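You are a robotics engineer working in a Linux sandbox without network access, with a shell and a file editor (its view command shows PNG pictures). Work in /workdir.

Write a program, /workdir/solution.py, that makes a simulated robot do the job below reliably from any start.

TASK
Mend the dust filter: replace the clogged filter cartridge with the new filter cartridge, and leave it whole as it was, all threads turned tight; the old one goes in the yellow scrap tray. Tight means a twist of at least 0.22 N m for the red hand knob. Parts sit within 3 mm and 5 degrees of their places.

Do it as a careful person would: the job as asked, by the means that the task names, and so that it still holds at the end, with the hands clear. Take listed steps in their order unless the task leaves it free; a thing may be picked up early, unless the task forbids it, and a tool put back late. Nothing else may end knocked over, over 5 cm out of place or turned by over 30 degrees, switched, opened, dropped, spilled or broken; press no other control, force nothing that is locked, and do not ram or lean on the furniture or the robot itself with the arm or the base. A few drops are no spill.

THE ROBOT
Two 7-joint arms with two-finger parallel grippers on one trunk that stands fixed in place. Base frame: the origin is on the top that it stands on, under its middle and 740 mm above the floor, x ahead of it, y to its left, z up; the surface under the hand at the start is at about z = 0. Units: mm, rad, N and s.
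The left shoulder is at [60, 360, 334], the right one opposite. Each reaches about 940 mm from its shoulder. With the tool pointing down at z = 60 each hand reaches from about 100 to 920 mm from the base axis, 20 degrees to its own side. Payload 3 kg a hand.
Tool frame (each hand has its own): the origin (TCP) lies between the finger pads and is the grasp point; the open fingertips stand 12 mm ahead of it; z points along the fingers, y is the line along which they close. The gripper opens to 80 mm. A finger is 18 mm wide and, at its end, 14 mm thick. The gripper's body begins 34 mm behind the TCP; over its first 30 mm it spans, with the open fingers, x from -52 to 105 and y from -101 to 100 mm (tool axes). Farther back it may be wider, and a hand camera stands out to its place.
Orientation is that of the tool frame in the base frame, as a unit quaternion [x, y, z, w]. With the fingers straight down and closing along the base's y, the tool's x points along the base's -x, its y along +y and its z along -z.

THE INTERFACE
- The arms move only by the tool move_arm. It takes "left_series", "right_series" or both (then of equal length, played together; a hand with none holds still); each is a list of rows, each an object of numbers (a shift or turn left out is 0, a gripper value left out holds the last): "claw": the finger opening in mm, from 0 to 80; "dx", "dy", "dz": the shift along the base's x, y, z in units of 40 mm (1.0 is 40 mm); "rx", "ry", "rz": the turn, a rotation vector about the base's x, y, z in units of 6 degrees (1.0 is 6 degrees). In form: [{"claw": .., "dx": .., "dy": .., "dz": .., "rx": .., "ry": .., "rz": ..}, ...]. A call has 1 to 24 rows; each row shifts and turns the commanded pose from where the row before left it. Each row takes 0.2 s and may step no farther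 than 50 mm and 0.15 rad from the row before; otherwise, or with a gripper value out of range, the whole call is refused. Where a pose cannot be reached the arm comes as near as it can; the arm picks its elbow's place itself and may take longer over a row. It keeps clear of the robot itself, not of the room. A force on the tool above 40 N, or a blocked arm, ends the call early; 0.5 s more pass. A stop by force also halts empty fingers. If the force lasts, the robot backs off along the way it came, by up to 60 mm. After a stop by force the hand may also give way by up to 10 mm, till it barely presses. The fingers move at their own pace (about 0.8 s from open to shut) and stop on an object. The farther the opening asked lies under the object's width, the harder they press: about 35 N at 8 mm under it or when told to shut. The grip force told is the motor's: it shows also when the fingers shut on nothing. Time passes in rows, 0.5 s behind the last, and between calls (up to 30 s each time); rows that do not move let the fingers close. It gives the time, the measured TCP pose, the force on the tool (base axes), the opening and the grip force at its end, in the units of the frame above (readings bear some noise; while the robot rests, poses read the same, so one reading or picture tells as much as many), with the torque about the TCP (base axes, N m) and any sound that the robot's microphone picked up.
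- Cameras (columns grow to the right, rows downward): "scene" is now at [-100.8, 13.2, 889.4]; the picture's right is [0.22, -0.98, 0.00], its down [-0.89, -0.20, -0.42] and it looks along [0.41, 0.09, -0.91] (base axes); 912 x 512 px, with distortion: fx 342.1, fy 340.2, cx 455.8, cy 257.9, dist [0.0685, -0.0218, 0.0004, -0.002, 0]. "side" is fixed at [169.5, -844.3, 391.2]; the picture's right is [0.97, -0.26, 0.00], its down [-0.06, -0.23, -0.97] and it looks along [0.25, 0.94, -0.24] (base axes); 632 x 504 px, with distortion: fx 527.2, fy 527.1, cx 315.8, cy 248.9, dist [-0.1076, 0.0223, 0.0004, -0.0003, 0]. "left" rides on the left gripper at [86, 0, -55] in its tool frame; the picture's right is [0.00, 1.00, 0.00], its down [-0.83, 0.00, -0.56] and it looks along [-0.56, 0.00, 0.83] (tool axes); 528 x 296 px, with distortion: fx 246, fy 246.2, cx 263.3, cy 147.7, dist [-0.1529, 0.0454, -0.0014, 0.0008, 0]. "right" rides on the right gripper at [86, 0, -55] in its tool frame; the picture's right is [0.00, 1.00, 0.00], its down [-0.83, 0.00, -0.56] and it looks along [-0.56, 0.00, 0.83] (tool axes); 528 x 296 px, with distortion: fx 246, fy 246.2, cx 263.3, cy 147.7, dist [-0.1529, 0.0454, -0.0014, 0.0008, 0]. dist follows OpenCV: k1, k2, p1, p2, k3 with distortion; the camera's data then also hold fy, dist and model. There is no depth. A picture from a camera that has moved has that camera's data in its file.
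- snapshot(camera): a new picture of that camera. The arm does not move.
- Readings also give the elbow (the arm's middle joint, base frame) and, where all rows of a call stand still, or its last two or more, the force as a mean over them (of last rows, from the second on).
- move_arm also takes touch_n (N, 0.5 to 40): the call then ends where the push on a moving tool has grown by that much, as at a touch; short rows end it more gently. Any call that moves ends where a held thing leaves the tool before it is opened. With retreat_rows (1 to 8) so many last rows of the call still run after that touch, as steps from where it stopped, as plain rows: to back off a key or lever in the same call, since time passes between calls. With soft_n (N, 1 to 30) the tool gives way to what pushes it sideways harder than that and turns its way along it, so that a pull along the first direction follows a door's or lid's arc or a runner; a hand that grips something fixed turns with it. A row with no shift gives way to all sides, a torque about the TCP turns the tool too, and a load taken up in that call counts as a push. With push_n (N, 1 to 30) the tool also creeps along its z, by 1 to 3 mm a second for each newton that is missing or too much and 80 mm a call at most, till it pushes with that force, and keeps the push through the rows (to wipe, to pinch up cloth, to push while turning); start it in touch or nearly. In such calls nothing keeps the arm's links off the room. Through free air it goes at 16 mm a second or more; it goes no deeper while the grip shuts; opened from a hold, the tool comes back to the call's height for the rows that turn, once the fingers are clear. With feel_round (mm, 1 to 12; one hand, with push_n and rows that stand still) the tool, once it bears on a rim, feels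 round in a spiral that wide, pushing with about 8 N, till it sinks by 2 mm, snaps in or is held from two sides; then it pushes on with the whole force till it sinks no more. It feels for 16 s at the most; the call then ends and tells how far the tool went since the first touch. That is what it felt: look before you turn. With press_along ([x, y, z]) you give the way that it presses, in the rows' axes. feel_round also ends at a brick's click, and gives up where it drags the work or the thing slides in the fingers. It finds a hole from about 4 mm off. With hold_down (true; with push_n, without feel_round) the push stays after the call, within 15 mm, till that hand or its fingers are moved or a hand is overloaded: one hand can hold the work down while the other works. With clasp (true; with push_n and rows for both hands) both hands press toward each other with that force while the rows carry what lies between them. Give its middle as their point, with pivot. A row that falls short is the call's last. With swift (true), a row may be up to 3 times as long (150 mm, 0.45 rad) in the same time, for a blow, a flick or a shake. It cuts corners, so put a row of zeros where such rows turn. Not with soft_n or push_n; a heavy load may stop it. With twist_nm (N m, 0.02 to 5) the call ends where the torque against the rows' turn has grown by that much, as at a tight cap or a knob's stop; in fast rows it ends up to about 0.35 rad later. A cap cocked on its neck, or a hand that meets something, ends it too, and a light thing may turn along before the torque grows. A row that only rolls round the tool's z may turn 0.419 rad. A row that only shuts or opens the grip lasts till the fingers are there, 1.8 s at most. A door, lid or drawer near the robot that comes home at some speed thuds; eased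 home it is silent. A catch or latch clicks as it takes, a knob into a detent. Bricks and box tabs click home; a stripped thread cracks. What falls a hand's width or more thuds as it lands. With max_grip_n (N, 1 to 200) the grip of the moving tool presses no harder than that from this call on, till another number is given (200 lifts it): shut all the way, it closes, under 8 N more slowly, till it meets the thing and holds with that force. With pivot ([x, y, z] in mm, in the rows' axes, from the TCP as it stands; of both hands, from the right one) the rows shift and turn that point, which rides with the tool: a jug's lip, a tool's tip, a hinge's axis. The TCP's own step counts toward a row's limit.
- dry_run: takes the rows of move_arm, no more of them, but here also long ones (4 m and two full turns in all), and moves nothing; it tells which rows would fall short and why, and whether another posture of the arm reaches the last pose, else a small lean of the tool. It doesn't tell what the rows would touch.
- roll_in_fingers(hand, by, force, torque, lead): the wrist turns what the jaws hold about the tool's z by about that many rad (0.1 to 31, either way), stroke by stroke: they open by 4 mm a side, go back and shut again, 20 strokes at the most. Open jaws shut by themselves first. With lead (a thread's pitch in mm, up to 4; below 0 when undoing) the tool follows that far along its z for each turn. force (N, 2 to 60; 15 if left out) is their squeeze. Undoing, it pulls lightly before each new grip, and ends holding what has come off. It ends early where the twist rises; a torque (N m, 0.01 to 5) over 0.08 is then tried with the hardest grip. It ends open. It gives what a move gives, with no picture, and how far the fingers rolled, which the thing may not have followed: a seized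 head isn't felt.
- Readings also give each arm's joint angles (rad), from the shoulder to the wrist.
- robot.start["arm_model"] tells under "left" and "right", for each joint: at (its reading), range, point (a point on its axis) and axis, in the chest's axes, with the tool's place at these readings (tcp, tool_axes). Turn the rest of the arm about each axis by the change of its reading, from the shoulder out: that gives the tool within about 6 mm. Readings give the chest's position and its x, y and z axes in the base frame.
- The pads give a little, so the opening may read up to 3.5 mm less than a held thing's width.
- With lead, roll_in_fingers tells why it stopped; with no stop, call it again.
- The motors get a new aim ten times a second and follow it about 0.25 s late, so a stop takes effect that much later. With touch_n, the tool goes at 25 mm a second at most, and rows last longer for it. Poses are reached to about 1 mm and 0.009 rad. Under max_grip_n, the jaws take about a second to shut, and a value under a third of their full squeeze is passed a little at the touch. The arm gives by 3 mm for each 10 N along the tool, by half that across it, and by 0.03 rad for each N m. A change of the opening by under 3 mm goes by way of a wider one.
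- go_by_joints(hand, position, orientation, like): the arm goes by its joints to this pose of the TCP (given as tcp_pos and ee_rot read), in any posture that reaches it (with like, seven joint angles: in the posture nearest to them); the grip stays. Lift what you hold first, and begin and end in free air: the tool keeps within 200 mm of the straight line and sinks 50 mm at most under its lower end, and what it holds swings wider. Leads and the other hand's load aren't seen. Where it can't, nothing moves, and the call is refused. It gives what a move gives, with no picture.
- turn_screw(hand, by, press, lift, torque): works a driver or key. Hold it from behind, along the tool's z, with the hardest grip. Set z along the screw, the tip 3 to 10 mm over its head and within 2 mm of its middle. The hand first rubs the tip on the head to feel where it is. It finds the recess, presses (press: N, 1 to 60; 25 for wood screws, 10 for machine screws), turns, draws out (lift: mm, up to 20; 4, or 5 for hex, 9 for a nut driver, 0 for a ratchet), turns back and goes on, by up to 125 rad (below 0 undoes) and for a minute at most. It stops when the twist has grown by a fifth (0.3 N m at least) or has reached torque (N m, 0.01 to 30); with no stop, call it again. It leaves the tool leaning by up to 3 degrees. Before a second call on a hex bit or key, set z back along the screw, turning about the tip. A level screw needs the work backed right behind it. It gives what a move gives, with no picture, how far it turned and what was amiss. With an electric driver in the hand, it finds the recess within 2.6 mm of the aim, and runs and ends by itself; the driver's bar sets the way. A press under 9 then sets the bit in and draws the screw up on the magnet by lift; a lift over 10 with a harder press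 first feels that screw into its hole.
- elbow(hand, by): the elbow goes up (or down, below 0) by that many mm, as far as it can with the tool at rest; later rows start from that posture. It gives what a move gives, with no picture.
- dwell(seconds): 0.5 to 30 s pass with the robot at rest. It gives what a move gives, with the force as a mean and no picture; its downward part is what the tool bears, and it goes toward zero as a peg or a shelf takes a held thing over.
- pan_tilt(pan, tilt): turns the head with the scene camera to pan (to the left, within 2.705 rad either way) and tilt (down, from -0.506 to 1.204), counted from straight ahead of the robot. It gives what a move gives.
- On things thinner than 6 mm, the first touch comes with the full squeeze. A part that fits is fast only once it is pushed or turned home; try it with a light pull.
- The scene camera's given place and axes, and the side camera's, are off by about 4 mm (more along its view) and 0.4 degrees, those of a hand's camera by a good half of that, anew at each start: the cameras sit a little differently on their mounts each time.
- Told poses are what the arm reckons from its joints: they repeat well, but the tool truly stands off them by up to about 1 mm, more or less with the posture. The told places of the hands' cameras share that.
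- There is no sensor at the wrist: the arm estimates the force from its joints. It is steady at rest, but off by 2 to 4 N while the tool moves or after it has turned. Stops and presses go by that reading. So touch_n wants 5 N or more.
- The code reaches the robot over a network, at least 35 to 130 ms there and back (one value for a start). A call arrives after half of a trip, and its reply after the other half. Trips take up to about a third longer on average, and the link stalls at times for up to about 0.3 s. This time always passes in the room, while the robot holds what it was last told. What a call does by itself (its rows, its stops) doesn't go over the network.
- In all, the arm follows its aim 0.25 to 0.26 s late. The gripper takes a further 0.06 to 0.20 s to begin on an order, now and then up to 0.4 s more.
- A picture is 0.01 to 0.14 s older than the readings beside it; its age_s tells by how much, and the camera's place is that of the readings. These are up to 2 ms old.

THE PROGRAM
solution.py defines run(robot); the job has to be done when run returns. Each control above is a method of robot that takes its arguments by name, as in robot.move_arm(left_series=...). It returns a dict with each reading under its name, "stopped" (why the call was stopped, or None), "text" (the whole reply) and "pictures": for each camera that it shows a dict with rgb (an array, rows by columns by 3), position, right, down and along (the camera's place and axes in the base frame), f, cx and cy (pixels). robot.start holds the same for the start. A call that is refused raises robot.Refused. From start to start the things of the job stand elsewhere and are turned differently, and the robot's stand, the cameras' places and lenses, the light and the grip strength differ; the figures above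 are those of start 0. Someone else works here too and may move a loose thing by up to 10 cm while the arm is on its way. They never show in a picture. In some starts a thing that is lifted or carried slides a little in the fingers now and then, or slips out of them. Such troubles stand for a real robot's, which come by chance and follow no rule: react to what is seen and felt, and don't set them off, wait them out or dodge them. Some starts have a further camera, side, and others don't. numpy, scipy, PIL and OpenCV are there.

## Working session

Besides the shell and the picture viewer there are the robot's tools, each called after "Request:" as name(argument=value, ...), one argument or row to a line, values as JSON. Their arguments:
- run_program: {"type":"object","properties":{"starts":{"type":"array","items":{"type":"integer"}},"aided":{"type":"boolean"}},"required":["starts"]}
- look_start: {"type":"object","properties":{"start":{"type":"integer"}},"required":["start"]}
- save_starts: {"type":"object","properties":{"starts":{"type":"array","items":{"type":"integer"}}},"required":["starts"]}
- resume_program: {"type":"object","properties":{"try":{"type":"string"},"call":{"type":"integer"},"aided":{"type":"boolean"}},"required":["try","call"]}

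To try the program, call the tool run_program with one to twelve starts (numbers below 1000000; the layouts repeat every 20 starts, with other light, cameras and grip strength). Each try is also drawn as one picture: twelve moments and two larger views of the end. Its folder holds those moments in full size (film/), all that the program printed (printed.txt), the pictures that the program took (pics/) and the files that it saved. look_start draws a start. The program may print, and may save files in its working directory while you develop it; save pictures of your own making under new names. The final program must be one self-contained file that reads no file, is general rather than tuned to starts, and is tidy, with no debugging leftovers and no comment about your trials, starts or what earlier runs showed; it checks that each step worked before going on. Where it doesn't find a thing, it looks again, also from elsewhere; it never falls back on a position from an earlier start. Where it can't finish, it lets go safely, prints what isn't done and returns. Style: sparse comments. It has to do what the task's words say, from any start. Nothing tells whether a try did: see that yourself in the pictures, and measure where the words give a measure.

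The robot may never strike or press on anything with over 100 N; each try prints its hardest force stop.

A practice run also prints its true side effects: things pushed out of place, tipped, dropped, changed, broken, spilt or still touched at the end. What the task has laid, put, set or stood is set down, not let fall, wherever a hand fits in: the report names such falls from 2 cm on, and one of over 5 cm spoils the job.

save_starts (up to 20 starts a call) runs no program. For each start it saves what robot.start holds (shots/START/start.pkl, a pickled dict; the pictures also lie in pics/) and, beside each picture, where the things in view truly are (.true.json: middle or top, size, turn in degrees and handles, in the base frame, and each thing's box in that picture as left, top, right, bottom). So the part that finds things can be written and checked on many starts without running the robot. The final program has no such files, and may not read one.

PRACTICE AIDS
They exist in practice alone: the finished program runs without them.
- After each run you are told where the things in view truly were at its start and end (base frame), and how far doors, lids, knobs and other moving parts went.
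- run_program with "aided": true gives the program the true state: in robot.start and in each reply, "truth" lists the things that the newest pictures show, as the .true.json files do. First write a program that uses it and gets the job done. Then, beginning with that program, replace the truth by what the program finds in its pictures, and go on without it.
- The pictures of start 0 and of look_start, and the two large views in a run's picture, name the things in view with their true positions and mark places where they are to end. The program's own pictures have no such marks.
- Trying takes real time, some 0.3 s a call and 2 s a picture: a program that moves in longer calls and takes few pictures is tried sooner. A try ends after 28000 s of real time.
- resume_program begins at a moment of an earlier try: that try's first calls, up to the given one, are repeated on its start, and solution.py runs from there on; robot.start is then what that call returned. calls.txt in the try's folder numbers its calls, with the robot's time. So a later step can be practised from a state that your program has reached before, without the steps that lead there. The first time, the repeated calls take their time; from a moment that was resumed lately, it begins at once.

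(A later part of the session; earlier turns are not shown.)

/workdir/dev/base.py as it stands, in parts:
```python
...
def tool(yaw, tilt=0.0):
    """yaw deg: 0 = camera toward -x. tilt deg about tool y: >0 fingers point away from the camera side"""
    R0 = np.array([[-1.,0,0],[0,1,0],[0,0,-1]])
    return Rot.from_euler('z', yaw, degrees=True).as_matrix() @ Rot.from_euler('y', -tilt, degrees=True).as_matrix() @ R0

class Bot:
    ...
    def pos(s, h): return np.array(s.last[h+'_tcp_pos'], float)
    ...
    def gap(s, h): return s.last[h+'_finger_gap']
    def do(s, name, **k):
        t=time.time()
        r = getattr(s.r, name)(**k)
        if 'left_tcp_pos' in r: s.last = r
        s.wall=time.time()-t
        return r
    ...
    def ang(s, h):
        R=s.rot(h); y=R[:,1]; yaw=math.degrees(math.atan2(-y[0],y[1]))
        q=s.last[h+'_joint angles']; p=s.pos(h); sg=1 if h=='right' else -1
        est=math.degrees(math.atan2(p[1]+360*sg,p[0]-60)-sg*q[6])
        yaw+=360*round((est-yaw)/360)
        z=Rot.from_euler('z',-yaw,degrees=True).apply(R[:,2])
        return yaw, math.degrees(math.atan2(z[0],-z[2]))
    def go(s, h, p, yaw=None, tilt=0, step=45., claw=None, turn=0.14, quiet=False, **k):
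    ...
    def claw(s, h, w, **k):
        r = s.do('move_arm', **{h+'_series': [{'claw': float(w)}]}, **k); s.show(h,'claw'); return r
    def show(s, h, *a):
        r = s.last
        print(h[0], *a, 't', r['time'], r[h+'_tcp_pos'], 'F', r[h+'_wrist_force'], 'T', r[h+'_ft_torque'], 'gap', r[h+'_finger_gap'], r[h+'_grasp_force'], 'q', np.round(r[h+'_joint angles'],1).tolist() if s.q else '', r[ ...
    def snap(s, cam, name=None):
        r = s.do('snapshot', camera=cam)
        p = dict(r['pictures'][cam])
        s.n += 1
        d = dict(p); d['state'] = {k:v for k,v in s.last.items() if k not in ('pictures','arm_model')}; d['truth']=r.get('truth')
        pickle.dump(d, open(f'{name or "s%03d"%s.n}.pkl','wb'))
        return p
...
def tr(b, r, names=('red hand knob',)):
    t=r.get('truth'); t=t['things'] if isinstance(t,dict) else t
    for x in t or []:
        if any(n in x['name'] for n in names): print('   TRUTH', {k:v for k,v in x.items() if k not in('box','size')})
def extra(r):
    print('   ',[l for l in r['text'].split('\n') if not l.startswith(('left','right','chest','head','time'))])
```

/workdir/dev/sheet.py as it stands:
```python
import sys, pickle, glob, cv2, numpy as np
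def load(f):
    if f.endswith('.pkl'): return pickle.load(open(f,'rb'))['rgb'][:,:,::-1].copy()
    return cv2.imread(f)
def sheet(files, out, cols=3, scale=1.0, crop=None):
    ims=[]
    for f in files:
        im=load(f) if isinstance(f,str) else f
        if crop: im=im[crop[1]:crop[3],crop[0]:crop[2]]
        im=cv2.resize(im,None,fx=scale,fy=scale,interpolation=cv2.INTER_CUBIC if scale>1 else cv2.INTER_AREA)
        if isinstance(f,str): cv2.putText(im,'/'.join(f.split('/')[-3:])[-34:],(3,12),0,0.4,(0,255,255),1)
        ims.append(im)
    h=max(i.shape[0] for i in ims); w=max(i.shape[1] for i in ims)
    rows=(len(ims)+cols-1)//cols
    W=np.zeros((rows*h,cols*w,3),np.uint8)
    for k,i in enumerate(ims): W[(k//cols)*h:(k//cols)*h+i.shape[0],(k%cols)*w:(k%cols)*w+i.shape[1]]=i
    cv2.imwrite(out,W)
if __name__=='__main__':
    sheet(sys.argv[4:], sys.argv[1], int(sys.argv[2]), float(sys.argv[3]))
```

```bash
cd /workdir; d=$(ls -d runs/* | tail -1); head -8 $d/printed.txt | cut -c1-140; tail -1 $d/calls.txt; python3 dev/sheet.py v/a.png 4 0.75 $d/s0*.pkl
```

```text
r go [ 20.  -54.6] t 343.1 [254.2, -292.8, 63.5] F [0.4, 1.2, 1.6] T [-0.08, -0.15, 0.0] gap 79.5 0.1 q  
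r claw t 344.8 [254.2, -292.9, 63.6] F [0.8, 1.1, 1.4] T [-0.12, -0.01, -0.04] gap 54.1 34.5 q  
r go [ 54.  -55.1] t 350.7 [327.1, 12.0, 134.8] F [0.0, 0.8, 0.7] T [-0.12, -0.05, 0.02] gap 53.8 34.1 q  
r go [ 53.8 -55. ] t 354.1 [327.9, 12.6, 103.8] F [1.5, -0.3, 1.1] T [-0.01, -0.17, 0.0] gap 53.8 33.7 q  stopped in row 13 (right hand): th
r claw t 355.2 [327.4, 11.9, 103.4] F [1.9, -0.3, -0.5] T [-0.06, 0.1, 0.03] gap 79.9 0.0 q  
   TRUTH {'name': 'new filter cartridge', 'centre': [327.0, 11.0, 78.0], 'yaw': -52.0, 'tilt': 0, 'foot_top_z': [40.0, 115.0]}
r go [59.6  0.1] t 362.4 [189.4, -40.0, 105.5] F [0.6, -0.9, 0.2] T [0.26, 0.06, -0.02] gap 79.9 0.0 q  
r claw t 364.2 [189.4, -40.0, 105.6] F [0.8, -1.0, 1.0] T [0.36, 0.04, -0.06] gap 39.6 33.5 q  
145 395.1 s snapshot
```

View /workdir/v/a.png

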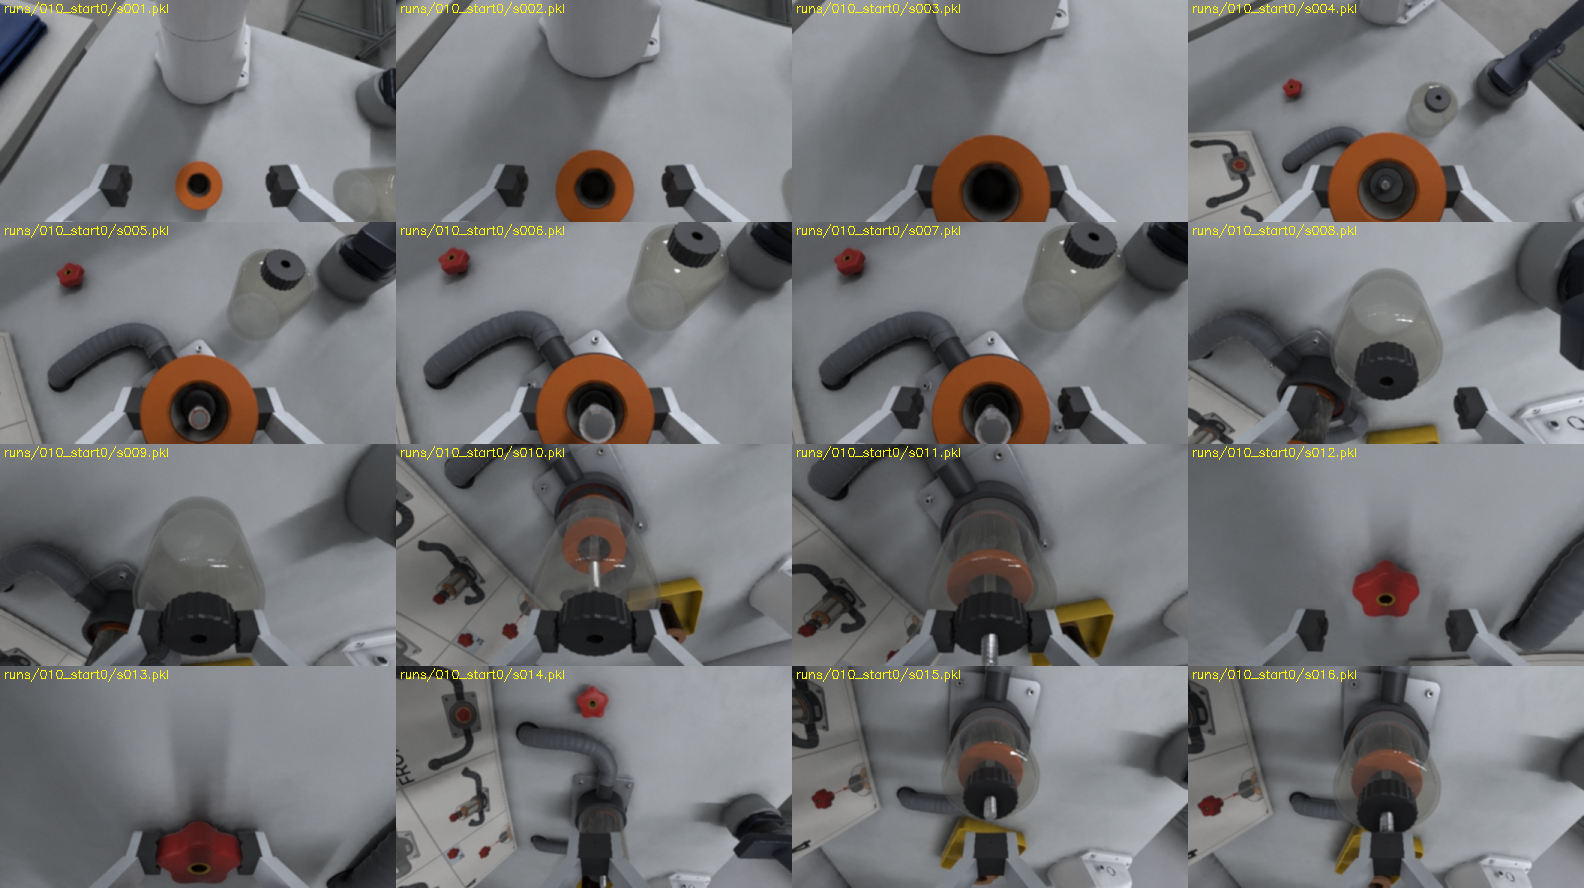

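```bash
cd /workdir
tail -16 runs/010_start0/calls.txt | tr '\n' ';'; cat > dev/e8.py <<'EOF'
def run(robot):
    b = Bot(robot); h='right'
    c = np.array([327,12,0.]); k=np.array([364,-185,0.])
    b.go(h, c+[0,0,220],claw=70,quiet=True)
    t=[x for x in b.do('snapshot',camera='side')['truth'] if 'knob' in x['name']][0]; k[:2]=t['centre'][:2]; y=(t['yaw']+180)%72
    b.go(h, k+[0,0,220],y,quiet=True); b.go(h, k+[0,0,50],y,quiet=True); b.snap(h)
    b.go(h, k+[0,0,18],step=4,touch_n=8); b.claw(h,0); b.snap(h)
    b.go(h, k+[0,0,220],quiet=True); assert b.gap(h)>30
    r=b.go(h, c+[0,0,220],240); extra(r); b.snap(h); assert b.gap(h)>30
    b.go(h, c+[0,0,192]); b.snap(h)
    b.go(h, c+[0,0,165],step=1.5,touch_n=6); b.snap(h); tr(b, b.do('snapshot',camera='side'))
    b.q=True
    r=b.do('move_arm',right_series=[dict(dz=-2/40),{},{}]); b.show(h,'press')
    for i in range(4):
        r=b.do('move_arm',right_series=[dict(rz=-3.99)]*3); b.show(h,'turn',np.round(b.ang(h),1)); extra(r); tr(b, b.do('snapshot',camera='side'))
    r=b.do('move_arm',right_series=[dict(dz=1/40)]*5,touch_n=10); b.show(h,'pull');  tr(b, b.do('snapshot',camera='side'))
    b.snap(h)
EOF
cat dev/base.py dev/e8.py > solution.py
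```

```text
130 376.0 s move_arm;131 376.1 s snapshot;132 378.4 s move_arm;133 380.4 s move_arm;134 380.5 s snapshot;135 382.8 s move_arm;136 384.5 s move_arm;137 384.6 s snapshot;138 386.6 s move_arm;139 389.9 s move_arm;140 390.1 s snapshot;141 391.5 s move_arm;142 391.6 s snapshot;143 394.8 s move_arm;144 394.9 s snapshot;145 395.1 s snapshot;
```

Request:
resume_program(
  try="010_start0",
  call=145,
  aided=true,
)

```text
start 0: the program crashed; ended at 405 s after 3 calls; force stops 0; side effects: none; picture: runs/011_start0/film.png
truly, at the start (base frame, mm): new filter cartridge middle [254.0, -293.0, 38.0], turned -88.0 degrees; filter bowl middle [327.0, 12.0, 94.0], turned -90.0 degrees; red hand knob middle [327.0, 11.0, 160.0], turned -90.0 degrees; clogged filter cartridge middle [327.0, 12.0, 78.0], turned -90.0 degrees; tray top [316.0, 268.0, 4.0], turned -107.0 degrees; leaflet middle [608.0, -29.0, 133.0], turned -91.0 degrees
truly, at the end (base frame, mm): new filter cartridge middle [327.0, 12.0, 78.0], turned -54.0 degrees; filter bowl middle [327.0, 12.0, 94.0], turned -90.0 degrees; red hand knob middle [79.0, 7.0, 16.0], turned 180.0 degrees; clogged filter cartridge middle [316.0, 267.0, 42.0], turned -60.0 degrees; tray top [316.0, 268.0, 4.0], turned -107.0 degrees; yellow scrap tray middle [316.0, 268.0, 18.0], turned -107.0 degrees
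time: 405.2
left_tcp_pos: [399.8, 360.3, 351.2]
left_ee_rot: [0.0, 1.0, -0.001, -0.001]
left_wrist_force: [-0.5, 0.9, -1.7]
left_ft_torque: [0.18, 0.11, 0.12]
left_finger_gap: 79.9
left_grasp_force: 0.1
left_joint angles: [-0.033, -0.677, 0.028, 2.648, 0.021, 1.173, -0.019]
left_elbow: [-74.1, 353.0, 631.9]
right_tcp_pos: [87.1, 7.9, 220.4]
right_ee_rot: [-0.066, 0.998, 0.002, 0.002]
right_wrist_force: [3.6, 0.0, 5.1]
right_ft_torque: [0.12, 0.38, 0.31]
right_finger_gap: 70.6
right_grasp_force: 0.0
right_joint angles: [-0.606, 0.724, 2.044, 2.724, -0.799, 0.972, 1.957]
right_elbow: [251.0, -403.1, 595.9]
right hand out of reach, approached as far as the arm can: row 24 (row 24: the arm would meet the robot's body; short by 10.0 mm and 0.122 rad)
right joints allow a turn about the tool's z of: [0.524, -5.934]
chest position: [0.1, -0.0, 334.0]
chest axes: [[1.0, 0.0, 0.0], [0.0, 1.0, 0.0], [0.0, 0.0, 1.0]]
head pan, tilt: [0.22, 1.143]
Traceback (most recent call last):
  File "solution.py", line 76, in run
    b.go(h, k+[0,0,220],y,quiet=True); b.go(h, k+[0,0,50],y,quiet=True); b.snap(h)
    ~~~~^^^^^^^^^^^^^^^^^^^^^^^^^^^^^
  File "solution.py", line 47, in go
    if not r['stopped'] and not k and np.linalg.norm(s.pos(h)-p)>8: print(r['text']); raise RuntimeError('missed')
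                                                                                      ^^^^^^^^^^^^^^^^^^^^^^^^^^^^
RuntimeError: missed
```

```bash
cd /workdir; d=$(ls -d runs/* | tail -1); head -8 $d/printed.txt | cut -c1-200; tail -20 $d/calls.txt | tr '\n' ';'
```

```text
time: 405.2
left_tcp_pos: [399.8, 360.3, 351.2]
left_ee_rot: [0.0, 1.0, -0.001, -0.001]
left_wrist_force: [-0.5, 0.9, -1.7]
left_ft_torque: [0.18, 0.11, 0.12]
left_finger_gap: 79.9
left_grasp_force: 0.1
left_joint angles: [-0.033, -0.677, 0.028, 2.648, 0.021, 1.173, -0.019]
129 375.2 s move_arm;130 376.2 s move_arm;131 376.3 s snapshot;132 378.6 s move_arm;133 380.7 s move_arm;134 380.8 s snapshot;135 383.1 s move_arm;136 384.8 s move_arm;137 384.9 s snapshot;138 386.9 s move_arm;139 392.3 s move_arm;140 392.4 s snapshot;141 393.8 s move_arm;142 393.9 s snapshot;143 398.2 s move_arm;144 398.3 s snapshot;145 398.4 s snapshot;146 399.6 s move_arm;147 399.8 s snapshot;148 405.2 s move_arm;
```

```bash
cd /workdir; cat > dev/e8.py <<'EOF'
def run(robot):
    b = Bot(robot); h='right'
    c = np.array([327,12,0.]); k=b.pos(h)*[1,1,0]
    def T(): tr(b, b.do('snapshot',camera='side'))
    b.show(h); T()
    b.go(h, k+[0,0,220]); T(); assert b.gap(h)>30
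    b.go(h, c+[0,0,220],60); T(); assert b.gap(h)>30
    b.go(h, c+[0,0,220],150); T(); assert b.gap(h)>30
    r=b.go(h, c+[0,0,220],240); T(); b.snap(h); assert b.gap(h)>30
    b.go(h, c+[0,0,192]); b.snap(h)
    b.go(h, c+[0,0,165],step=1.5,touch_n=6); b.snap(h); T()
    b.q=True
    r=b.do('move_arm',right_series=[dict(dz=-2/40),{},{}]); b.show(h,'press')
    for i in range(4):
        r=b.do('move_arm',right_series=[dict(rz=-3.99)]*3); b.show(h,'turn',np.round(b.ang(h),1)); T()
    r=b.do('move_arm',right_series=[dict(dz=1/40)]*5,touch_n=10); b.show(h,'pull'); T()
    b.snap(h)
EOF
cat dev/base.py dev/e8.py > solution.py
```

```text
(no output)
```

Request:
resume_program(
  try="010_start0",
  call=137,
  aided=true,
)

```text
start 0: the program ran to its end; ended at 409 s after 27 calls; force stops 0; side effects: df nut is still touched; picture: runs/012_start0/film.png
truly, at the start (base frame, mm): new filter cartridge middle [254.0, -293.0, 38.0], turned -88.0 degrees; filter bowl middle [327.0, 12.0, 94.0], turned -90.0 degrees; red hand knob middle [327.0, 11.0, 160.0], turned -90.0 degrees; clogged filter cartridge middle [327.0, 12.0, 78.0], turned -90.0 degrees; tray top [316.0, 268.0, 4.0], turned -107.0 degrees; leaflet middle [608.0, -29.0, 133.0], turned -91.0 degrees
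truly, at the end (base frame, mm): new filter cartridge middle [327.0, 12.0, 78.0], turned -54.0 degrees; filter bowl middle [327.0, 12.0, 94.0], turned -90.0 degrees; red hand knob middle [326.0, 13.0, 167.0], turned 133.0 degrees; clogged filter cartridge middle [316.0, 267.0, 42.0], turned -60.0 degrees; leaflet middle [608.0, -29.0, 133.0], turned -91.0 degrees; yellow scrap tray middle [316.0, 268.0, 18.0], turned -107.0 degrees
.6 34.9 q  
   TRUTH {'name': 'red hand knob', 'centre': [327.0, 11.0, 214.0], 'yaw': -30.0, 'tilt': 0, 'foot_top_z': [202.0, 226.0]}
r go [ 2.396e+02 -2.000e-01] t 395.9 [326.3, 11.9, 219.3] F [0.0, -2.4, -5.1] T [0.03, 0.0, -0.13] gap 41.6 34.8 q  
   TRUTH {'name': 'red hand knob', 'centre': [326.0, 12.0, 213.0], 'yaw': 60.0, 'tilt': 0, 'foot_top_z': [200.0, 225.0]}
r go [240.1  -0. ] t 397.0 [326.3, 11.7, 191.4] F [-1.0, -2.3, -3.6] T [0.04, 0.04, -0.24] gap 41.6 35.2 q  
r go [ 2.4e+02 -2.0e-01] t 400.2 [327.5, 12.6, 177.3] F [1.8, 0.2, -0.4] T [0.06, -0.05, 0.17] gap 41.6 35.1 q  stopped in row 12 (right hand): the force on the tool changed by as much as was asked; the commanded pose now lies on the row's line, as far along as the tool got
   TRUTH {'name': 'red hand knob', 'centre': [327.0, 12.0, 170.0], 'yaw': 60.0, 'tilt': 1, 'foot_top_z': [158.0, 182.0]}
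r press t 401.7 [327.4, 12.6, 175.7] F [3.8, 4.9, 0.7] T [-0.08, -0.07, 0.15] gap 41.6 35.1 q [-0.6, 1.4, 1.7, 2.4, -1.4, 1.5, -2.4] 
r turn [168.4   0. ] t 402.9 [328.3, 11.7, 174.6] F [2.9, 1.9, -4.2] T [-0.18, -0.13, -0.13] gap 41.6 35.0 q [-0.6, 1.3, 1.6, 2.4, -1.4, 1.4, -1.1] 
   TRUTH {'name': 'red hand knob', 'centre': [328.0, 12.0, 167.0], 'yaw': -11.0, 'tilt': 0, 'foot_top_z': [155.0, 179.0]}
r turn [96.2 -0.1] t 404.2 [327.2, 10.5, 174.4] F [1.9, -3.7, -2.3] T [0.05, -0.11, 0.07] gap 41.6 34.9 q [-0.6, 1.2, 1.6, 2.4, -1.3, 1.3, 0.1] 
   TRUTH {'name': 'red hand knob', 'centre': [327.0, 11.0, 167.0], 'yaw': -83.0, 'tilt': 0, 'foot_top_z': [155.0, 179.0]}
r turn [24.1 -0.1] t 405.6 [325.9, 11.2, 174.1] F [-0.4, -0.1, -1.2] T [-0.11, 0.13, 0.38] gap 41.6 34.8 q [-0.6, 1.1, 1.6, 2.4, -1.2, 1.2, 1.3] 
   TRUTH {'name': 'red hand knob', 'centre': [326.0, 11.0, 167.0], 'yaw': -155.0, 'tilt': 0, 'foot_top_z': [155.0, 179.0]}
r turn [-47.5  -0.2] t 407.6 [326.2, 12.8, 173.9] F [0.8, 5.2, 0.1] T [0.01, 0.36, 0.25] gap 41.6 35.0 q [-0.6, 0.3, 1.5, 2.5, -0.4, 0.7, 2.1] 
   TRUTH {'name': 'red hand knob', 'centre': [326.0, 13.0, 167.0], 'yaw': 133.0, 'tilt': 0, 'foot_top_z': [155.0, 179.0]}
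r pull t 408.9 [326.2, 12.8, 173.9] F [-0.9, 4.9, -1.4] T [0.01, 0.05, -0.06] gap 41.6 35.1 q [-0.6, 0.2, 1.5, 2.5, -0.4, 0.6, 2.1] stopped in row 3 (right hand): the force on the tool changed by as much as was asked; the commanded pose now lies on the row's line, as far along as the tool got
   TRUTH {'name': 'red hand knob', 'centre': [326.0, 13.0, 167.0], 'yaw': 133.0, 'tilt': 0, 'foot_top_z': [155.0, 179.0]}
```

```bash
cd /workdir; d=$(ls -d runs/* | tail -1); head -16 $d/printed.txt | cut -c1-200; tail -24 $d/calls.txt | tr '\n' ';'
```

```text
r t 384.9 [378.9, -261.3, 19.0] F [-0.8, -1.4, 0.2] T [0.08, 0.07, 0.12] gap 41.6 34.4 q  
   TRUTH {'name': 'red hand knob', 'centre': [379.0, -261.0, 12.0], 'yaw': 179.0, 'tilt': 0, 'foot_top_z': [0.0, 24.0]}
r go [-1.1  0.1] t 387.0 [378.1, -262.3, 220.4] F [0.6, -0.6, -2.3] T [0.13, 0.07, 0.06] gap 41.6 35.0 q  
   TRUTH {'name': 'red hand knob', 'centre': [379.0, -262.0, 213.0], 'yaw': 179.0, 'tilt': 0, 'foot_top_z': [201.0, 225.0]}
r go [60.3  0.1] t 389.5 [327.4, 12.9, 219.2] F [0.3, -2.0, -4.2] T [0.2, 0.22, -0.13] gap 41.6 35.5 q  
   TRUTH {'name': 'red hand knob', 'centre': [328.0, 14.0, 212.0], 'yaw': -119.0, 'tilt': 0, 'foot_top_z': [200.0, 224.0]}
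r go [1.499e+02 1.000e-01] t 392.8 [327.6, 11.4, 220.7] F [-1.1, -2.5, -6.2] T [-0.16, -0.12, -0.34] gap 41.6 34.9 q  
   TRUTH {'name': 'red hand knob', 'centre': [327.0, 11.0, 214.0], 'yaw': -30.0, 'tilt': 0, 'foot_top_z': [202.0, 226.0]}
r go [ 2.396e+02 -2.000e-01] t 395.9 [326.3, 11.9, 219.3] F [0.0, -2.4, -5.1] T [0.03, 0.0, -0.13] gap 41.6 34.8 q  
   TRUTH {'name': 'red hand knob', 'centre': [326.0, 12.0, 213.0], 'yaw': 60.0, 'tilt': 0, 'foot_top_z': [200.0, 225.0]}
r go [240.1  -0. ] t 397.0 [326.3, 11.7, 191.4] F [-1.0, -2.3, -3.6] T [0.04, 0.04, -0.24] gap 41.6 35.2 q  
r go [ 2.4e+02 -2.0e-01] t 400.2 [327.5, 12.6, 177.3] F [1.8, 0.2, -0.4] T [0.06, -0.05, 0.17] gap 41.6 35.1 q  stopped in row 12 (right hand): the force on the tool changed by as much as was asked; t
   TRUTH {'name': 'red hand knob', 'centre': [327.0, 12.0, 170.0], 'yaw': 60.0, 'tilt': 1, 'foot_top_z': [158.0, 182.0]}
r press t 401.7 [327.4, 12.6, 175.7] F [3.8, 4.9, 0.7] T [-0.08, -0.07, 0.15] gap 41.6 35.1 q [-0.6, 1.4, 1.7, 2.4, -1.4, 1.5, -2.4] 
r turn [168.4   0. ] t 402.9 [328.3, 11.7, 174.6] F [2.9, 1.9, -4.2] T [-0.18, -0.13, -0.13] gap 41.6 35.0 q [-0.6, 1.3, 1.6, 2.4, -1.4, 1.4, -1.1] 
   TRUTH {'name': 'red hand knob', 'centre': [328.0, 12.0, 167.0], 'yaw': -11.0, 'tilt': 0, 'foot_top_z': [155.0, 179.0]}
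141 389.5 s move_arm;142 389.6 s snapshot;143 392.8 s move_arm;144 392.9 s snapshot;145 395.9 s move_arm;146 396.1 s snapshot;147 396.2 s snapshot;148 397.0 s move_arm;149 397.1 s snapshot;150 400.2 s move_arm;151 400.3 s snapshot;152 400.4 s snapshot;153 401.7 s move_arm;154 402.9 s move_arm;155 403.0 s snapshot;156 404.2 s move_arm;157 404.3 s snapshot;158 405.6 s move_arm;159 405.7 s snapshot;160 407.6 s move_arm;161 407.7 s snapshot;162 408.9 s move_arm;163 409.0 s snapshot;164 409.2 s snapshot;
```

```bash
cd /workdir
cat > dev/e9.py <<'EOF'
def run(robot):
    b = Bot(robot); h='right'; b.q=True
    c = np.array([327,12,0.])
    def T(): tr(b, b.do('snapshot',camera='side'))
    b.claw(h,60); print(b.last['right_elbow'])
    z=b.pos(h)[2]
    y=b.ang(h)[0]
    b.go(h,c+[0,0,z],y+144)
    r=b.do('elbow',hand=h,by=300); b.show(h,'elbow',b.last['right_elbow']); extra(r)
    b.go(h,c+[0,0,z],y+144)
    r=b.do('move_arm',right_series=[dict(rz=3.99)]*6); b.show(h,'back',np.round(b.ang(h),1))
    for i in range(9):
        b.do('move_arm',right_series=[dict(claw=0)])
        r=b.do('move_arm',right_series=[dict(rz=-3.99,dz=-0.083/40)]*9,twist_nm=0.15); b.show(h,'turn',np.round(b.ang(h),1)); T()
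        if r['stopped']: break
        r=b.do('move_arm',right_series=[dict(claw=60)])
        r=b.do('move_arm',right_series=[dict(rz=3.99)]*9); b.show(h,'back',np.round(b.ang(h),1))
EOF
cat dev/base.py dev/e9.py > solution.py
```

```text
(no output)
```

Request:
resume_program(
  try="012_start0",
  call=164,
  aided=true,
)

```text
start 0: the program ran to its end; ended at 422 s after 8 calls; force stops 0; side effects: df nut is still touched; picture: runs/013_start0/film.png
truly, at the start (base frame, mm): new filter cartridge middle [254.0, -293.0, 38.0], turned -88.0 degrees; filter bowl middle [327.0, 12.0, 94.0], turned -90.0 degrees; red hand knob middle [327.0, 11.0, 160.0], turned -90.0 degrees; clogged filter cartridge middle [327.0, 12.0, 78.0], turned -90.0 degrees; tray top [316.0, 268.0, 4.0], turned -107.0 degrees; leaflet middle [608.0, -29.0, 133.0], turned -91.0 degrees
truly, at the end (base frame, mm): new filter cartridge middle [327.0, 12.0, 78.0], turned -54.0 degrees; filter bowl middle [327.0, 12.0, 94.0], turned -90.0 degrees; red hand knob middle [326.0, 13.0, 167.0], turned 119.0 degrees; clogged filter cartridge middle [316.0, 267.0, 42.0], turned -60.0 degrees; leaflet middle [608.0, -29.0, 133.0], turned -91.0 degrees; yellow scrap tray middle [316.0, 268.0, 18.0], turned -107.0 degrees
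r claw t 410.8 [326.1, 12.9, 173.8] F [-0.6, 0.0, 0.4] T [0.13, -0.1, 0.07] gap 60.4 0.0 q [-0.6, 0.2, 1.5, 2.5, -0.4, 0.7, 2.1] 
[169.0, -335.1, 641.1]
r go [97.   0.2] t 415.0 [327.4, 10.2, 173.3] F [-1.1, -1.0, -6.2] T [-0.22, -0.1, -0.23] gap 60.4 0.0 q [-0.6, 0.7, 1.6, 2.5, -1.0, 0.9, -0.1] 
r elbow [149.0, -322.9, 645.8] t 416.7 [326.9, 10.0, 174.3] F [-1.4, -0.9, -6.4] T [-0.11, -0.17, -0.04] gap 60.4 0.0 q [-0.6, 0.2, 1.6, 2.5, -0.3, 0.6, -0.6] 
    []
r go [96.8  0.2] t 417.5 [327.5, 12.5, 173.5] F [-1.3, -1.2, -6.1] T [-0.16, -0.19, -0.02] gap 60.4 0.1 q [-0.6, 0.2, 1.5, 2.5, -0.3, 0.6, -0.6] 
r back [240.4  -0.3] t 419.3 [327.0, 11.7, 173.2] F [-2.4, -2.2, -6.7] T [-0.08, -0.13, -0.28] gap 60.4 0.0 q [-0.6, 0.7, 1.5, 2.5, -1.0, 0.9, -2.6] 
r turn [225.6  -0.3] t 422.1 [327.0, 11.8, 173.2] F [1.0, 2.2, 0.2] T [-0.41, -0.3, -0.05] gap 41.6 35.1 q [-0.6, 0.7, 1.5, 2.5, -0.9, 0.9, -2.3] stopped in row 2 (right hand): the torque grew by the amount asked; the commanded pose is now the measured one
   TRUTH {'name': 'red hand knob', 'centre': [326.0, 13.0, 167.0], 'yaw': 119.0, 'tilt': 0, 'foot_top_z': [155.0, 179.0]}
```

```bash
cd /workdir; d=$(ls -d runs/* | tail -1); head -14 $d/printed.txt | cut -c1-200; tail -4 $d/calls.txt | tr '\n' ';'
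```

```text
r claw t 410.8 [326.1, 12.9, 173.8] F [-0.6, 0.0, 0.4] T [0.13, -0.1, 0.07] gap 60.4 0.0 q [-0.6, 0.2, 1.5, 2.5, -0.4, 0.7, 2.1] 
[169.0, -335.1, 641.1]
r go [97.   0.2] t 415.0 [327.4, 10.2, 173.3] F [-1.1, -1.0, -6.2] T [-0.22, -0.1, -0.23] gap 60.4 0.0 q [-0.6, 0.7, 1.6, 2.5, -1.0, 0.9, -0.1] 
r elbow [149.0, -322.9, 645.8] t 416.7 [326.9, 10.0, 174.3] F [-1.4, -0.9, -6.4] T [-0.11, -0.17, -0.04] gap 60.4 0.0 q [-0.6, 0.2, 1.6, 2.5, -0.3, 0.6, -0.6] 
    []
r go [96.8  0.2] t 417.5 [327.5, 12.5, 173.5] F [-1.3, -1.2, -6.1] T [-0.16, -0.19, -0.02] gap 60.4 0.1 q [-0.6, 0.2, 1.5, 2.5, -0.3, 0.6, -0.6] 
r back [240.4  -0.3] t 419.3 [327.0, 11.7, 173.2] F [-2.4, -2.2, -6.7] T [-0.08, -0.13, -0.28] gap 60.4 0.0 q [-0.6, 0.7, 1.5, 2.5, -1.0, 0.9, -2.6] 
r turn [225.6  -0.3] t 422.1 [327.0, 11.8, 173.2] F [1.0, 2.2, 0.2] T [-0.41, -0.3, -0.05] gap 41.6 35.1 q [-0.6, 0.7, 1.5, 2.5, -0.9, 0.9, -2.3] stopped in row 2 (right hand): the torque grew by the 
   TRUTH {'name': 'red hand knob', 'centre': [326.0, 13.0, 167.0], 'yaw': 119.0, 'tilt': 0, 'foot_top_z': [155.0, 179.0]}
169 419.3 s move_arm;170 421.1 s move_arm;171 422.1 s move_arm;172 422.2 s snapshot;
```

```bash
cd /workdir
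cat > dev/e10.py <<'EOF'
def run(robot):
    b = Bot(robot); h='right'
    c = np.array([327,12,0.])
    def T():
        t=[x for x in b.do('snapshot',camera='side')['truth'] if 'knob' in x['name']][0]; return t['yaw'],t['foot_top_z'][0]
    def S(tag,r): print(tag, r['time'], round(b.ang(h)[0],1), r[h+'_tcp_pos'], r[h+'_wrist_force'], r[h+'_ft_torque'][2], b.gap(h), np.round(r[h+'_joint angles'],1)[[0,1,2,6]], (r['stopped'] or '')[:40], [l for l in r['text'].split('\n') if not l.startswith(('left','right','chest','head','time','stopped'))], T() if tag!='back' else '')
    for i in range(8):
        r=b.do('move_arm',right_series=[dict(rz=-3.99,dz=-0.083/40)]*9,twist_nm=0.45); S('turn',r)
        if r['stopped']: break
        r=b.do('move_arm',right_series=[dict(claw=60)]+[dict(rz=3.99)]*9)
        d=(c-b.pos(h))/40
        r=b.do('move_arm',right_series=[dict(dx=d[0],dy=d[1]),{},dict(claw=0)])
    r=b.do('move_arm',right_series=[dict(rz=-3.99,dz=-0.083/40)]*6,twist_nm=0.45); S('turn',r)
    r=b.do('move_arm',right_series=[dict(claw=60)]+[dict(rz=3.99)]*6)
    d=(c-b.pos(h))/40
    r=b.do('move_arm',right_series=[dict(dx=d[0],dy=d[1]),{},dict(claw=0)]); S('grip',r)
    for i in range(24):
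        r=b.do('move_arm',right_series=[dict(rz=-0.85)]*2+[{},{}]); S('step',r)
        if r['stopped']: break
EOF
cat dev/base.py dev/e10.py > solution.py
```

```text
(no output)
```

Request:
resume_program(
  try="013_start0",
  call=172,
  aided=true,
)

```text
start 0: the program ran to its end; ended at 470 s after 55 calls; force stops 0; side effects: df nut is still touched; picture: runs/014_start0/film.png
truly, at the start (base frame, mm): new filter cartridge middle [254.0, -293.0, 38.0], turned -88.0 degrees; filter bowl middle [327.0, 12.0, 94.0], turned -90.0 degrees; red hand knob middle [327.0, 11.0, 160.0], turned -90.0 degrees; clogged filter cartridge middle [327.0, 12.0, 78.0], turned -90.0 degrees; tray top [316.0, 268.0, 4.0], turned -107.0 degrees; leaflet middle [608.0, -29.0, 133.0], turned -91.0 degrees
truly, at the end (base frame, mm): new filter cartridge middle [327.0, 12.0, 78.0], turned -54.0 degrees; filter bowl middle [327.0, 12.0, 94.0], turned -90.0 degrees; red hand knob middle [328.0, 12.0, 165.0], turned 0.0 degrees; clogged filter cartridge middle [316.0, 267.0, 42.0], turned -60.0 degrees; leaflet middle [608.0, -29.0, 133.0], turned -91.0 degrees; yellow scrap tray middle [316.0, 268.0, 18.0], turned -107.0 degrees
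step 433.1 73.2 [327.2, 11.5, 172.2] [1.2, 0.1, 0.8] -0.07 41.6 [-0.5  0.1  1.5 -0.2]  [] (-178.0, 154.0)
step 434.7 62.9 [327.1, 11.5, 172.2] [1.0, -0.8, 0.5] -0.12 41.6 [-0.5  0.1  1.4 -0.1]  [] (171.0, 154.0)
step 436.2 53.1 [327.1, 11.5, 172.1] [1.9, -0.8, 1.3] -0.01 41.6 [-0.5  0.   1.4  0.1]  [] (161.0, 154.0)
step 437.8 42.8 [327.0, 11.6, 172.1] [1.2, -1.1, 0.8] 0.02 41.6 [-0.4  0.   1.4  0.2]  [] (151.0, 153.0)
step 439.3 32.5 [327.0, 11.6, 172.1] [1.4, -0.9, 1.1] 0.0 41.6 [-0.4  0.   1.4  0.4]  [] (141.0, 153.0)
step 440.9 22.5 [326.9, 11.6, 172.0] [1.7, 0.5, 3.3] 0.0 41.6 [-0.4  0.   1.3  0.6]  [] (131.0, 153.0)
step 442.4 12.1 [326.9, 11.7, 172.0] [0.3, 0.1, 3.7] 0.11 41.6 [-0.4  0.   1.3  0.8]  [] (121.0, 153.0)
step 443.9 2.1 [326.9, 11.8, 172.0] [1.5, 0.5, 4.2] 0.14 41.6 [-0.4  0.   1.3  0.9]  [] (110.0, 153.0)
step 445.5 -8.1 [326.9, 11.8, 171.9] [1.8, 1.8, 3.3] 0.09 41.6 [-0.3  0.   1.3  1.1]  [] (100.0, 153.0)
step 447.1 -18.4 [326.9, 11.9, 171.9] [1.8, 0.3, 4.0] 0.19 41.6 [-0.3  0.   1.3  1.3]  [] (90.0, 153.0)
step 448.6 -28.5 [326.9, 12.0, 171.9] [3.7, 1.5, 3.8] 0.36 41.6 [-0.3  0.   1.2  1.5]  [] (80.0, 153.0)
step 450.1 -38.8 [326.9, 12.0, 171.8] [3.3, 0.8, 3.7] 0.31 41.6 [-0.3  0.   1.2  1.6]  [] (70.0, 153.0)
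step 451.7 -49.0 [326.9, 12.0, 171.8] [3.4, 0.5, 5.4] 0.13 41.6 [-0.3  0.   1.2  1.8]  [] (59.0, 153.0)
step 453.2 -59.3 [326.9, 12.0, 171.8] [3.7, 4.2, 5.1] 0.29 41.6 [-0.3  0.   1.2  2. ]  [] (49.0, 153.0)
step 457.8 -69.6 [327.0, 12.0, 171.8] [5.7, 8.8, 6.1] 0.39 41.6 [ 2.4  0.1 -1.5  2.1]  [] (39.0, 153.0)
step 459.4 -79.7 [327.1, 12.1, 171.8] [4.7, 3.3, 6.2] 0.34 41.6 [ 2.5  0.2 -1.5  2.1]  [] (29.0, 153.0)
step 461.7 -90.2 [327.1, 12.1, 171.8] [3.8, 4.6, 6.8] 0.53 41.6 [ 2.5  0.4 -1.5  2.1]  [] (18.0, 153.0)
step 463.3 -100.1 [327.2, 12.1, 171.8] [3.2, 4.8, 6.2] 0.61 41.6 [ 2.5  0.6 -1.5  2.1]  [] (8.0, 153.0)
step 464.8 -108.3 [327.2, 12.1, 171.9] [5.6, 4.8, 8.2] 0.35 41.6 [ 2.5  0.9 -1.6  2.1]  [] (0.0, 153.0)
step 465.8 -108.3 [327.2, 12.1, 171.9] [4.4, 4.2, 8.1] 0.4 41.6 [ 2.5  0.9 -1.6  2.1]  [] (0.0, 153.0)
step 466.7 -108.3 [327.2, 12.1, 171.9] [4.2, 4.3, 8.1] 0.39 41.6 [ 2.5  0.9 -1.6  2.1]  [] (0.0, 153.0)
step 467.7 -108.3 [327.2, 12.1, 171.9] [4.2, 4.3, 8.1] 0.41 41.6 [ 2.5  0.9 -1.6  2.1]  [] (0.0, 153.0)
step 468.6 -108.3 [327.2, 12.1, 171.9] [4.2, 4.3, 8.1] 0.39 41.6 [ 2.5  0.9 -1.6  2.1]  [] (0.0, 153.0)
step 469.6 -108.3 [327.2, 12.1, 171.9] [4.1, 4.2, 8.1] 0.39 41.6 [ 2.5  0.9 -1.6  2.1]  [] (0.0, 153.0)
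```

```bash
cd /workdir; d=$(ls -d runs/* | tail -1); head -20 $d/printed.txt | cut -c1-200; sed -n 200,212p $d/calls.txt | tr '\n' ';'
```

```text
turn 425.1 83.2 [327.2, 11.9, 172.9] [-0.7, -1.6, 4.4] 0.34 41.6 [-0.6  0.1  1.5 -0.4] stopped in row 8 (right hand): the torqu [] (-24.0, 154.0)
turn 427.0 -60.3 [327.0, 11.7, 172.6] [2.2, 2.4, 7.2] 0.36 41.6 [-0.3  0.   1.2  2. ]  [] (-167.0, 154.0)
grip 431.6 83.4 [327.2, 11.5, 172.2] [0.8, -0.5, 0.9] -0.13 41.6 [-0.6  0.1  1.5 -0.3]  [] (-168.0, 154.0)
step 433.1 73.2 [327.2, 11.5, 172.2] [1.2, 0.1, 0.8] -0.07 41.6 [-0.5  0.1  1.5 -0.2]  [] (-178.0, 154.0)
step 434.7 62.9 [327.1, 11.5, 172.2] [1.0, -0.8, 0.5] -0.12 41.6 [-0.5  0.1  1.4 -0.1]  [] (171.0, 154.0)
step 436.2 53.1 [327.1, 11.5, 172.1] [1.9, -0.8, 1.3] -0.01 41.6 [-0.5  0.   1.4  0.1]  [] (161.0, 154.0)
step 437.8 42.8 [327.0, 11.6, 172.1] [1.2, -1.1, 0.8] 0.02 41.6 [-0.4  0.   1.4  0.2]  [] (151.0, 153.0)
step 439.3 32.5 [327.0, 11.6, 172.1] [1.4, -0.9, 1.1] 0.0 41.6 [-0.4  0.   1.4  0.4]  [] (141.0, 153.0)
step 440.9 22.5 [326.9, 11.6, 172.0] [1.7, 0.5, 3.3] 0.0 41.6 [-0.4  0.   1.3  0.6]  [] (131.0, 153.0)
step 442.4 12.1 [326.9, 11.7, 172.0] [0.3, 0.1, 3.7] 0.11 41.6 [-0.4  0.   1.3  0.8]  [] (121.0, 153.0)
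step 443.9 2.1 [326.9, 11.8, 172.0] [1.5, 0.5, 4.2] 0.14 41.6 [-0.4  0.   1.3  0.9]  [] (110.0, 153.0)
step 445.5 -8.1 [326.9, 11.8, 171.9] [1.8, 1.8, 3.3] 0.09 41.6 [-0.3  0.   1.3  1.1]  [] (100.0, 153.0)
step 447.1 -18.4 [326.9, 11.9, 171.9] [1.8, 0.3, 4.0] 0.19 41.6 [-0.3  0.   1.3  1.3]  [] (90.0, 153.0)
step 448.6 -28.5 [326.9, 12.0, 171.9] [3.7, 1.5, 3.8] 0.36 41.6 [-0.3  0.   1.2  1.5]  [] (80.0, 153.0)
step 450.1 -38.8 [326.9, 12.0, 171.8] [3.3, 0.8, 3.7] 0.31 41.6 [-0.3  0.   1.2  1.6]  [] (70.0, 153.0)
step 451.7 -49.0 [326.9, 12.0, 171.8] [3.4, 0.5, 5.4] 0.13 41.6 [-0.3  0.   1.2  1.8]  [] (59.0, 153.0)
step 453.2 -59.3 [326.9, 12.0, 171.8] [3.7, 4.2, 5.1] 0.29 41.6 [-0.3  0.   1.2  2. ]  [] (49.0, 153.0)
step 457.8 -69.6 [327.0, 12.0, 171.8] [5.7, 8.8, 6.1] 0.39 41.6 [ 2.4  0.1 -1.5  2.1]  [] (39.0, 153.0)
step 459.4 -79.7 [327.1, 12.1, 171.8] [4.7, 3.3, 6.2] 0.34 41.6 [ 2.5  0.2 -1.5  2.1]  [] (29.0, 153.0)
step 461.7 -90.2 [327.1, 12.1, 171.8] [3.8, 4.6, 6.8] 0.53 41.6 [ 2.5  0.4 -1.5  2.1]  [] (18.0, 153.0)
200 448.6 s move_arm;201 448.7 s snapshot;202 450.1 s move_arm;203 450.2 s snapshot;204 451.7 s move_arm;205 451.8 s snapshot;206 453.2 s move_arm;207 453.4 s snapshot;208 457.8 s move_arm;209 457.9 s snapshot;210 459.4 s move_arm;211 459.5 s snapshot;212 461.7 s move_arm;
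```

```bash
cd /workdir
tail -1 runs/014_start0/calls.txt; cat > dev/e11.py <<'EOF'
def run(robot):
    b = Bot(robot); h='right'; b.q=True
    c = np.array([327,12,0.])
    def T():
        t=[x for x in b.do('snapshot',camera='side')['truth'] if 'knob' in x['name']][0]; return t['yaw'],t['foot_top_z'][0]
    def S(tag,r): print(tag, r['time'], round(b.ang(h)[0],1), r[h+'_tcp_pos'], r[h+'_wrist_force'], r[h+'_ft_torque'][2], b.gap(h), np.round(r[h+'_joint angles'],1)[[0,1,2,6]], (r['stopped'] or '')[:40], [l for l in r['text'].split('\n') if not l.startswith(('left','right','chest','head','time','stopped'))], T() if tag!='back' else '')
    b.claw(h,60); b.do('move_arm',right_series=[dict(dz=1)]*3)
    r=b.do('go_by_joints',hand=h,position=[327,12,290],orientation=Rot.from_matrix(tool(180)).as_quat().tolist(),like=[0.95,-0.2,0,2.4,0,1,-2.2]); S('joints',r)
    b.go(h,c+[0,0,171.5],180)
    b.do('move_arm',right_series=[dict(claw=0)])
    for i in range(6):
        r=b.do('move_arm',right_series=[dict(rz=-3.99,dz=-0.083/40)]*9); S('turn',r)
        r=b.do('move_arm',right_series=[dict(claw=60)]+[dict(rz=3.99)]*9)
        d=(c-b.pos(h))/40
        r=b.do('move_arm',right_series=[dict(dx=d[0],dy=d[1]),{},dict(claw=0)])
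    r=b.do('dwell',seconds=0.5); S('rest',r)
    r=b.do('roll_in_fingers',hand=h,by=6.28,force=30,torque=0.3,lead=1.25); S('roll',r)
EOF
cat dev/base.py dev/e11.py > solution.py
```

```text
227 469.7 s snapshot
```

Request:
resume_program(
  try="014_start0",
  call=217,
  aided=true,
)

```text
start 0: the program ran to its end; ended at 556 s after 35 calls; force stops 1, the hardest at 45 N; side effects: none; picture: runs/015_start0/film.png
truly, at the start (base frame, mm): new filter cartridge middle [254.0, -293.0, 38.0], turned -88.0 degrees; filter bowl middle [327.0, 12.0, 94.0], turned -90.0 degrees; red hand knob middle [327.0, 11.0, 160.0], turned -90.0 degrees; clogged filter cartridge middle [327.0, 12.0, 78.0], turned -90.0 degrees; tray top [316.0, 268.0, 4.0], turned -107.0 degrees; leaflet middle [608.0, -29.0, 133.0], turned -91.0 degrees
truly, at the end (base frame, mm): new filter cartridge middle [327.0, 12.0, 78.0], turned -54.0 degrees; filter bowl middle [326.0, 12.0, 94.0], turned 31.0 degrees; red hand knob middle [328.0, 12.0, 160.0], turned -8.0 degrees; clogged filter cartridge middle [316.0, 267.0, 42.0], turned -60.0 degrees; leaflet middle [608.0, -29.0, 133.0], turned -91.0 degrees; yellow scrap tray middle [316.0, 268.0, 18.0], turned -107.0 degrees
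r claw t 466.7 [327.3, 11.4, 171.8] F [2.5, 1.4, 8.5] T [0.02, 0.17, 0.42] gap 60.4 0.0 q [2.5, 0.9, -1.6, 2.4, 1.1, 1.1, 2.1] 
joints 470.1 -63.3 [331.9, -10.4, 153.9] [2.5, -0.4, 7.5] 0.33 60.4 [ 2.3  0.7 -1.4  1.3] stopped (right hand): the force on the t ['stops so far: 1, the hardest at 45 N'] (0.0, 153.0)
r go [ 1.8e+02 -1.0e-01] t 478.4 [325.1, 10.8, 172.2] F [1.5, -1.6, -2.9] T [0.1, 0.01, -0.23] gap 60.4 0.0 q [2.4, -0.0, -1.5, 2.5, -0.0, 0.6, -2.2] 
turn 482.7 -35.3 [326.0, 11.2, 172.4] [5.5, 1.2, 5.2] 0.32 39.6 [ 2.5  0.2 -1.5  1.3]  ['stops so far: 1, the hardest at 45 N'] (-125.0, 152.0)
turn 490.6 -35.6 [326.6, 10.7, 170.7] [1.5, -4.3, 10.2] 0.24 39.6 [ 2.2  0.  -1.3  1.5]  ['stops so far: 1, the hardest at 45 N'] (19.0, 152.0)
turn 498.6 -35.7 [326.5, 10.9, 169.8] [0.4, -2.7, 4.7] 0.15 39.6 [ 1.7  0.  -0.7  1.6]  ['stops so far: 1, the hardest at 45 N'] (163.0, 151.0)
turn 506.1 -35.6 [326.3, 11.1, 168.7] [0.1, -3.2, 5.9] 0.12 39.6 [ 1.3  0.  -0.4  1.6]  ['stops so far: 1, the hardest at 45 N'] (-53.0, 150.0)
turn 514.2 -35.2 [325.9, 11.4, 168.3] [-3.7, -2.2, 7.7] 0.27 39.6 [ 1.1  0.  -0.1  1.6]  ['stops so far: 1, the hardest at 45 N'] (92.0, 150.0)
turn 522.2 -35.5 [326.4, 11.0, 166.7] [0.8, -1.8, 4.3] 0.31 39.6 [0.9 0.  0.  1.6]  ['stops so far: 1, the hardest at 45 N'] (-124.0, 149.0)
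rest 529.1 180.2 [326.3, 12.8, 166.8] [1.5, 2.0, -2.4] -0.27 39.9 [ 0.8  0.   0.2 -2.2]  ['stops so far: 1, the hardest at 45 N'] (-125.0, 149.0)
roll 555.8 118.5 [325.9, 11.4, 165.5] [1.2, -0.2, -1.9] -0.19 60.7 [ 0.7  0.   0.2 -1.1] the twist at the wrist rose to the torqu ['stops so far: 1, the hardest at 45 N', 'fingers rolled: 3.892', 'strokes: 4'] (-8.0, 148.0)
```

```bash
cd /workdir; d=$(ls -d runs/* | tail -1); tail -6 $d/calls.txt | tr '\n' ';'
```

```text
247 525.7 s move_arm;248 528.0 s move_arm;249 529.1 s dwell;250 529.2 s snapshot;251 555.8 s roll_in_fingers;252 555.9 s snapshot;
```

```bash
cd /workdir
cat > dev/e12.py <<'EOF'
def run(robot):
    b = Bot(robot); h='right'; b.q=True
    c = np.array([327,12,0.])
    def T():
        t=b.do('snapshot',camera='side')['truth']; k=[x for x in t if 'knob' in x['name']][0]; w=[x for x in t if 'bowl' in x['name']][0]; return k['yaw'],k['foot_top_z'][0],w['yaw']
    def S(tag,r): print(tag, round(b.ang(h)[0],1), r[h+'_tcp_pos'][2], r[h+'_wrist_force'][2], r[h+'_ft_torque'][2], b.gap(h), (r['stopped'] or '')[:40], [l for l in r['text'].split('\n') if not l.startswith(('left','right','chest','head','time','stop'))], T())
    r=b.do('move_arm',right_series=[dict(rz=-3.99,dz=-0.083/40)]*6); S('turn',r)
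    r=b.do('move_arm',right_series=[dict(claw=60)]+[dict(rz=3.99)]*6)
    r=b.do('move_arm',right_series=[dict(claw=0)]); S('grip',r)
    for i in range(24):
        r=b.do('move_arm',right_series=[dict(rz=-0.7)]*2+[{},{}]); S('step',r)
        if r['stopped'] or r[h+'_ft_torque'][2]>2.5: break
EOF
cat dev/base.py dev/e12.py > solution.py
```

```text
(no output)
```

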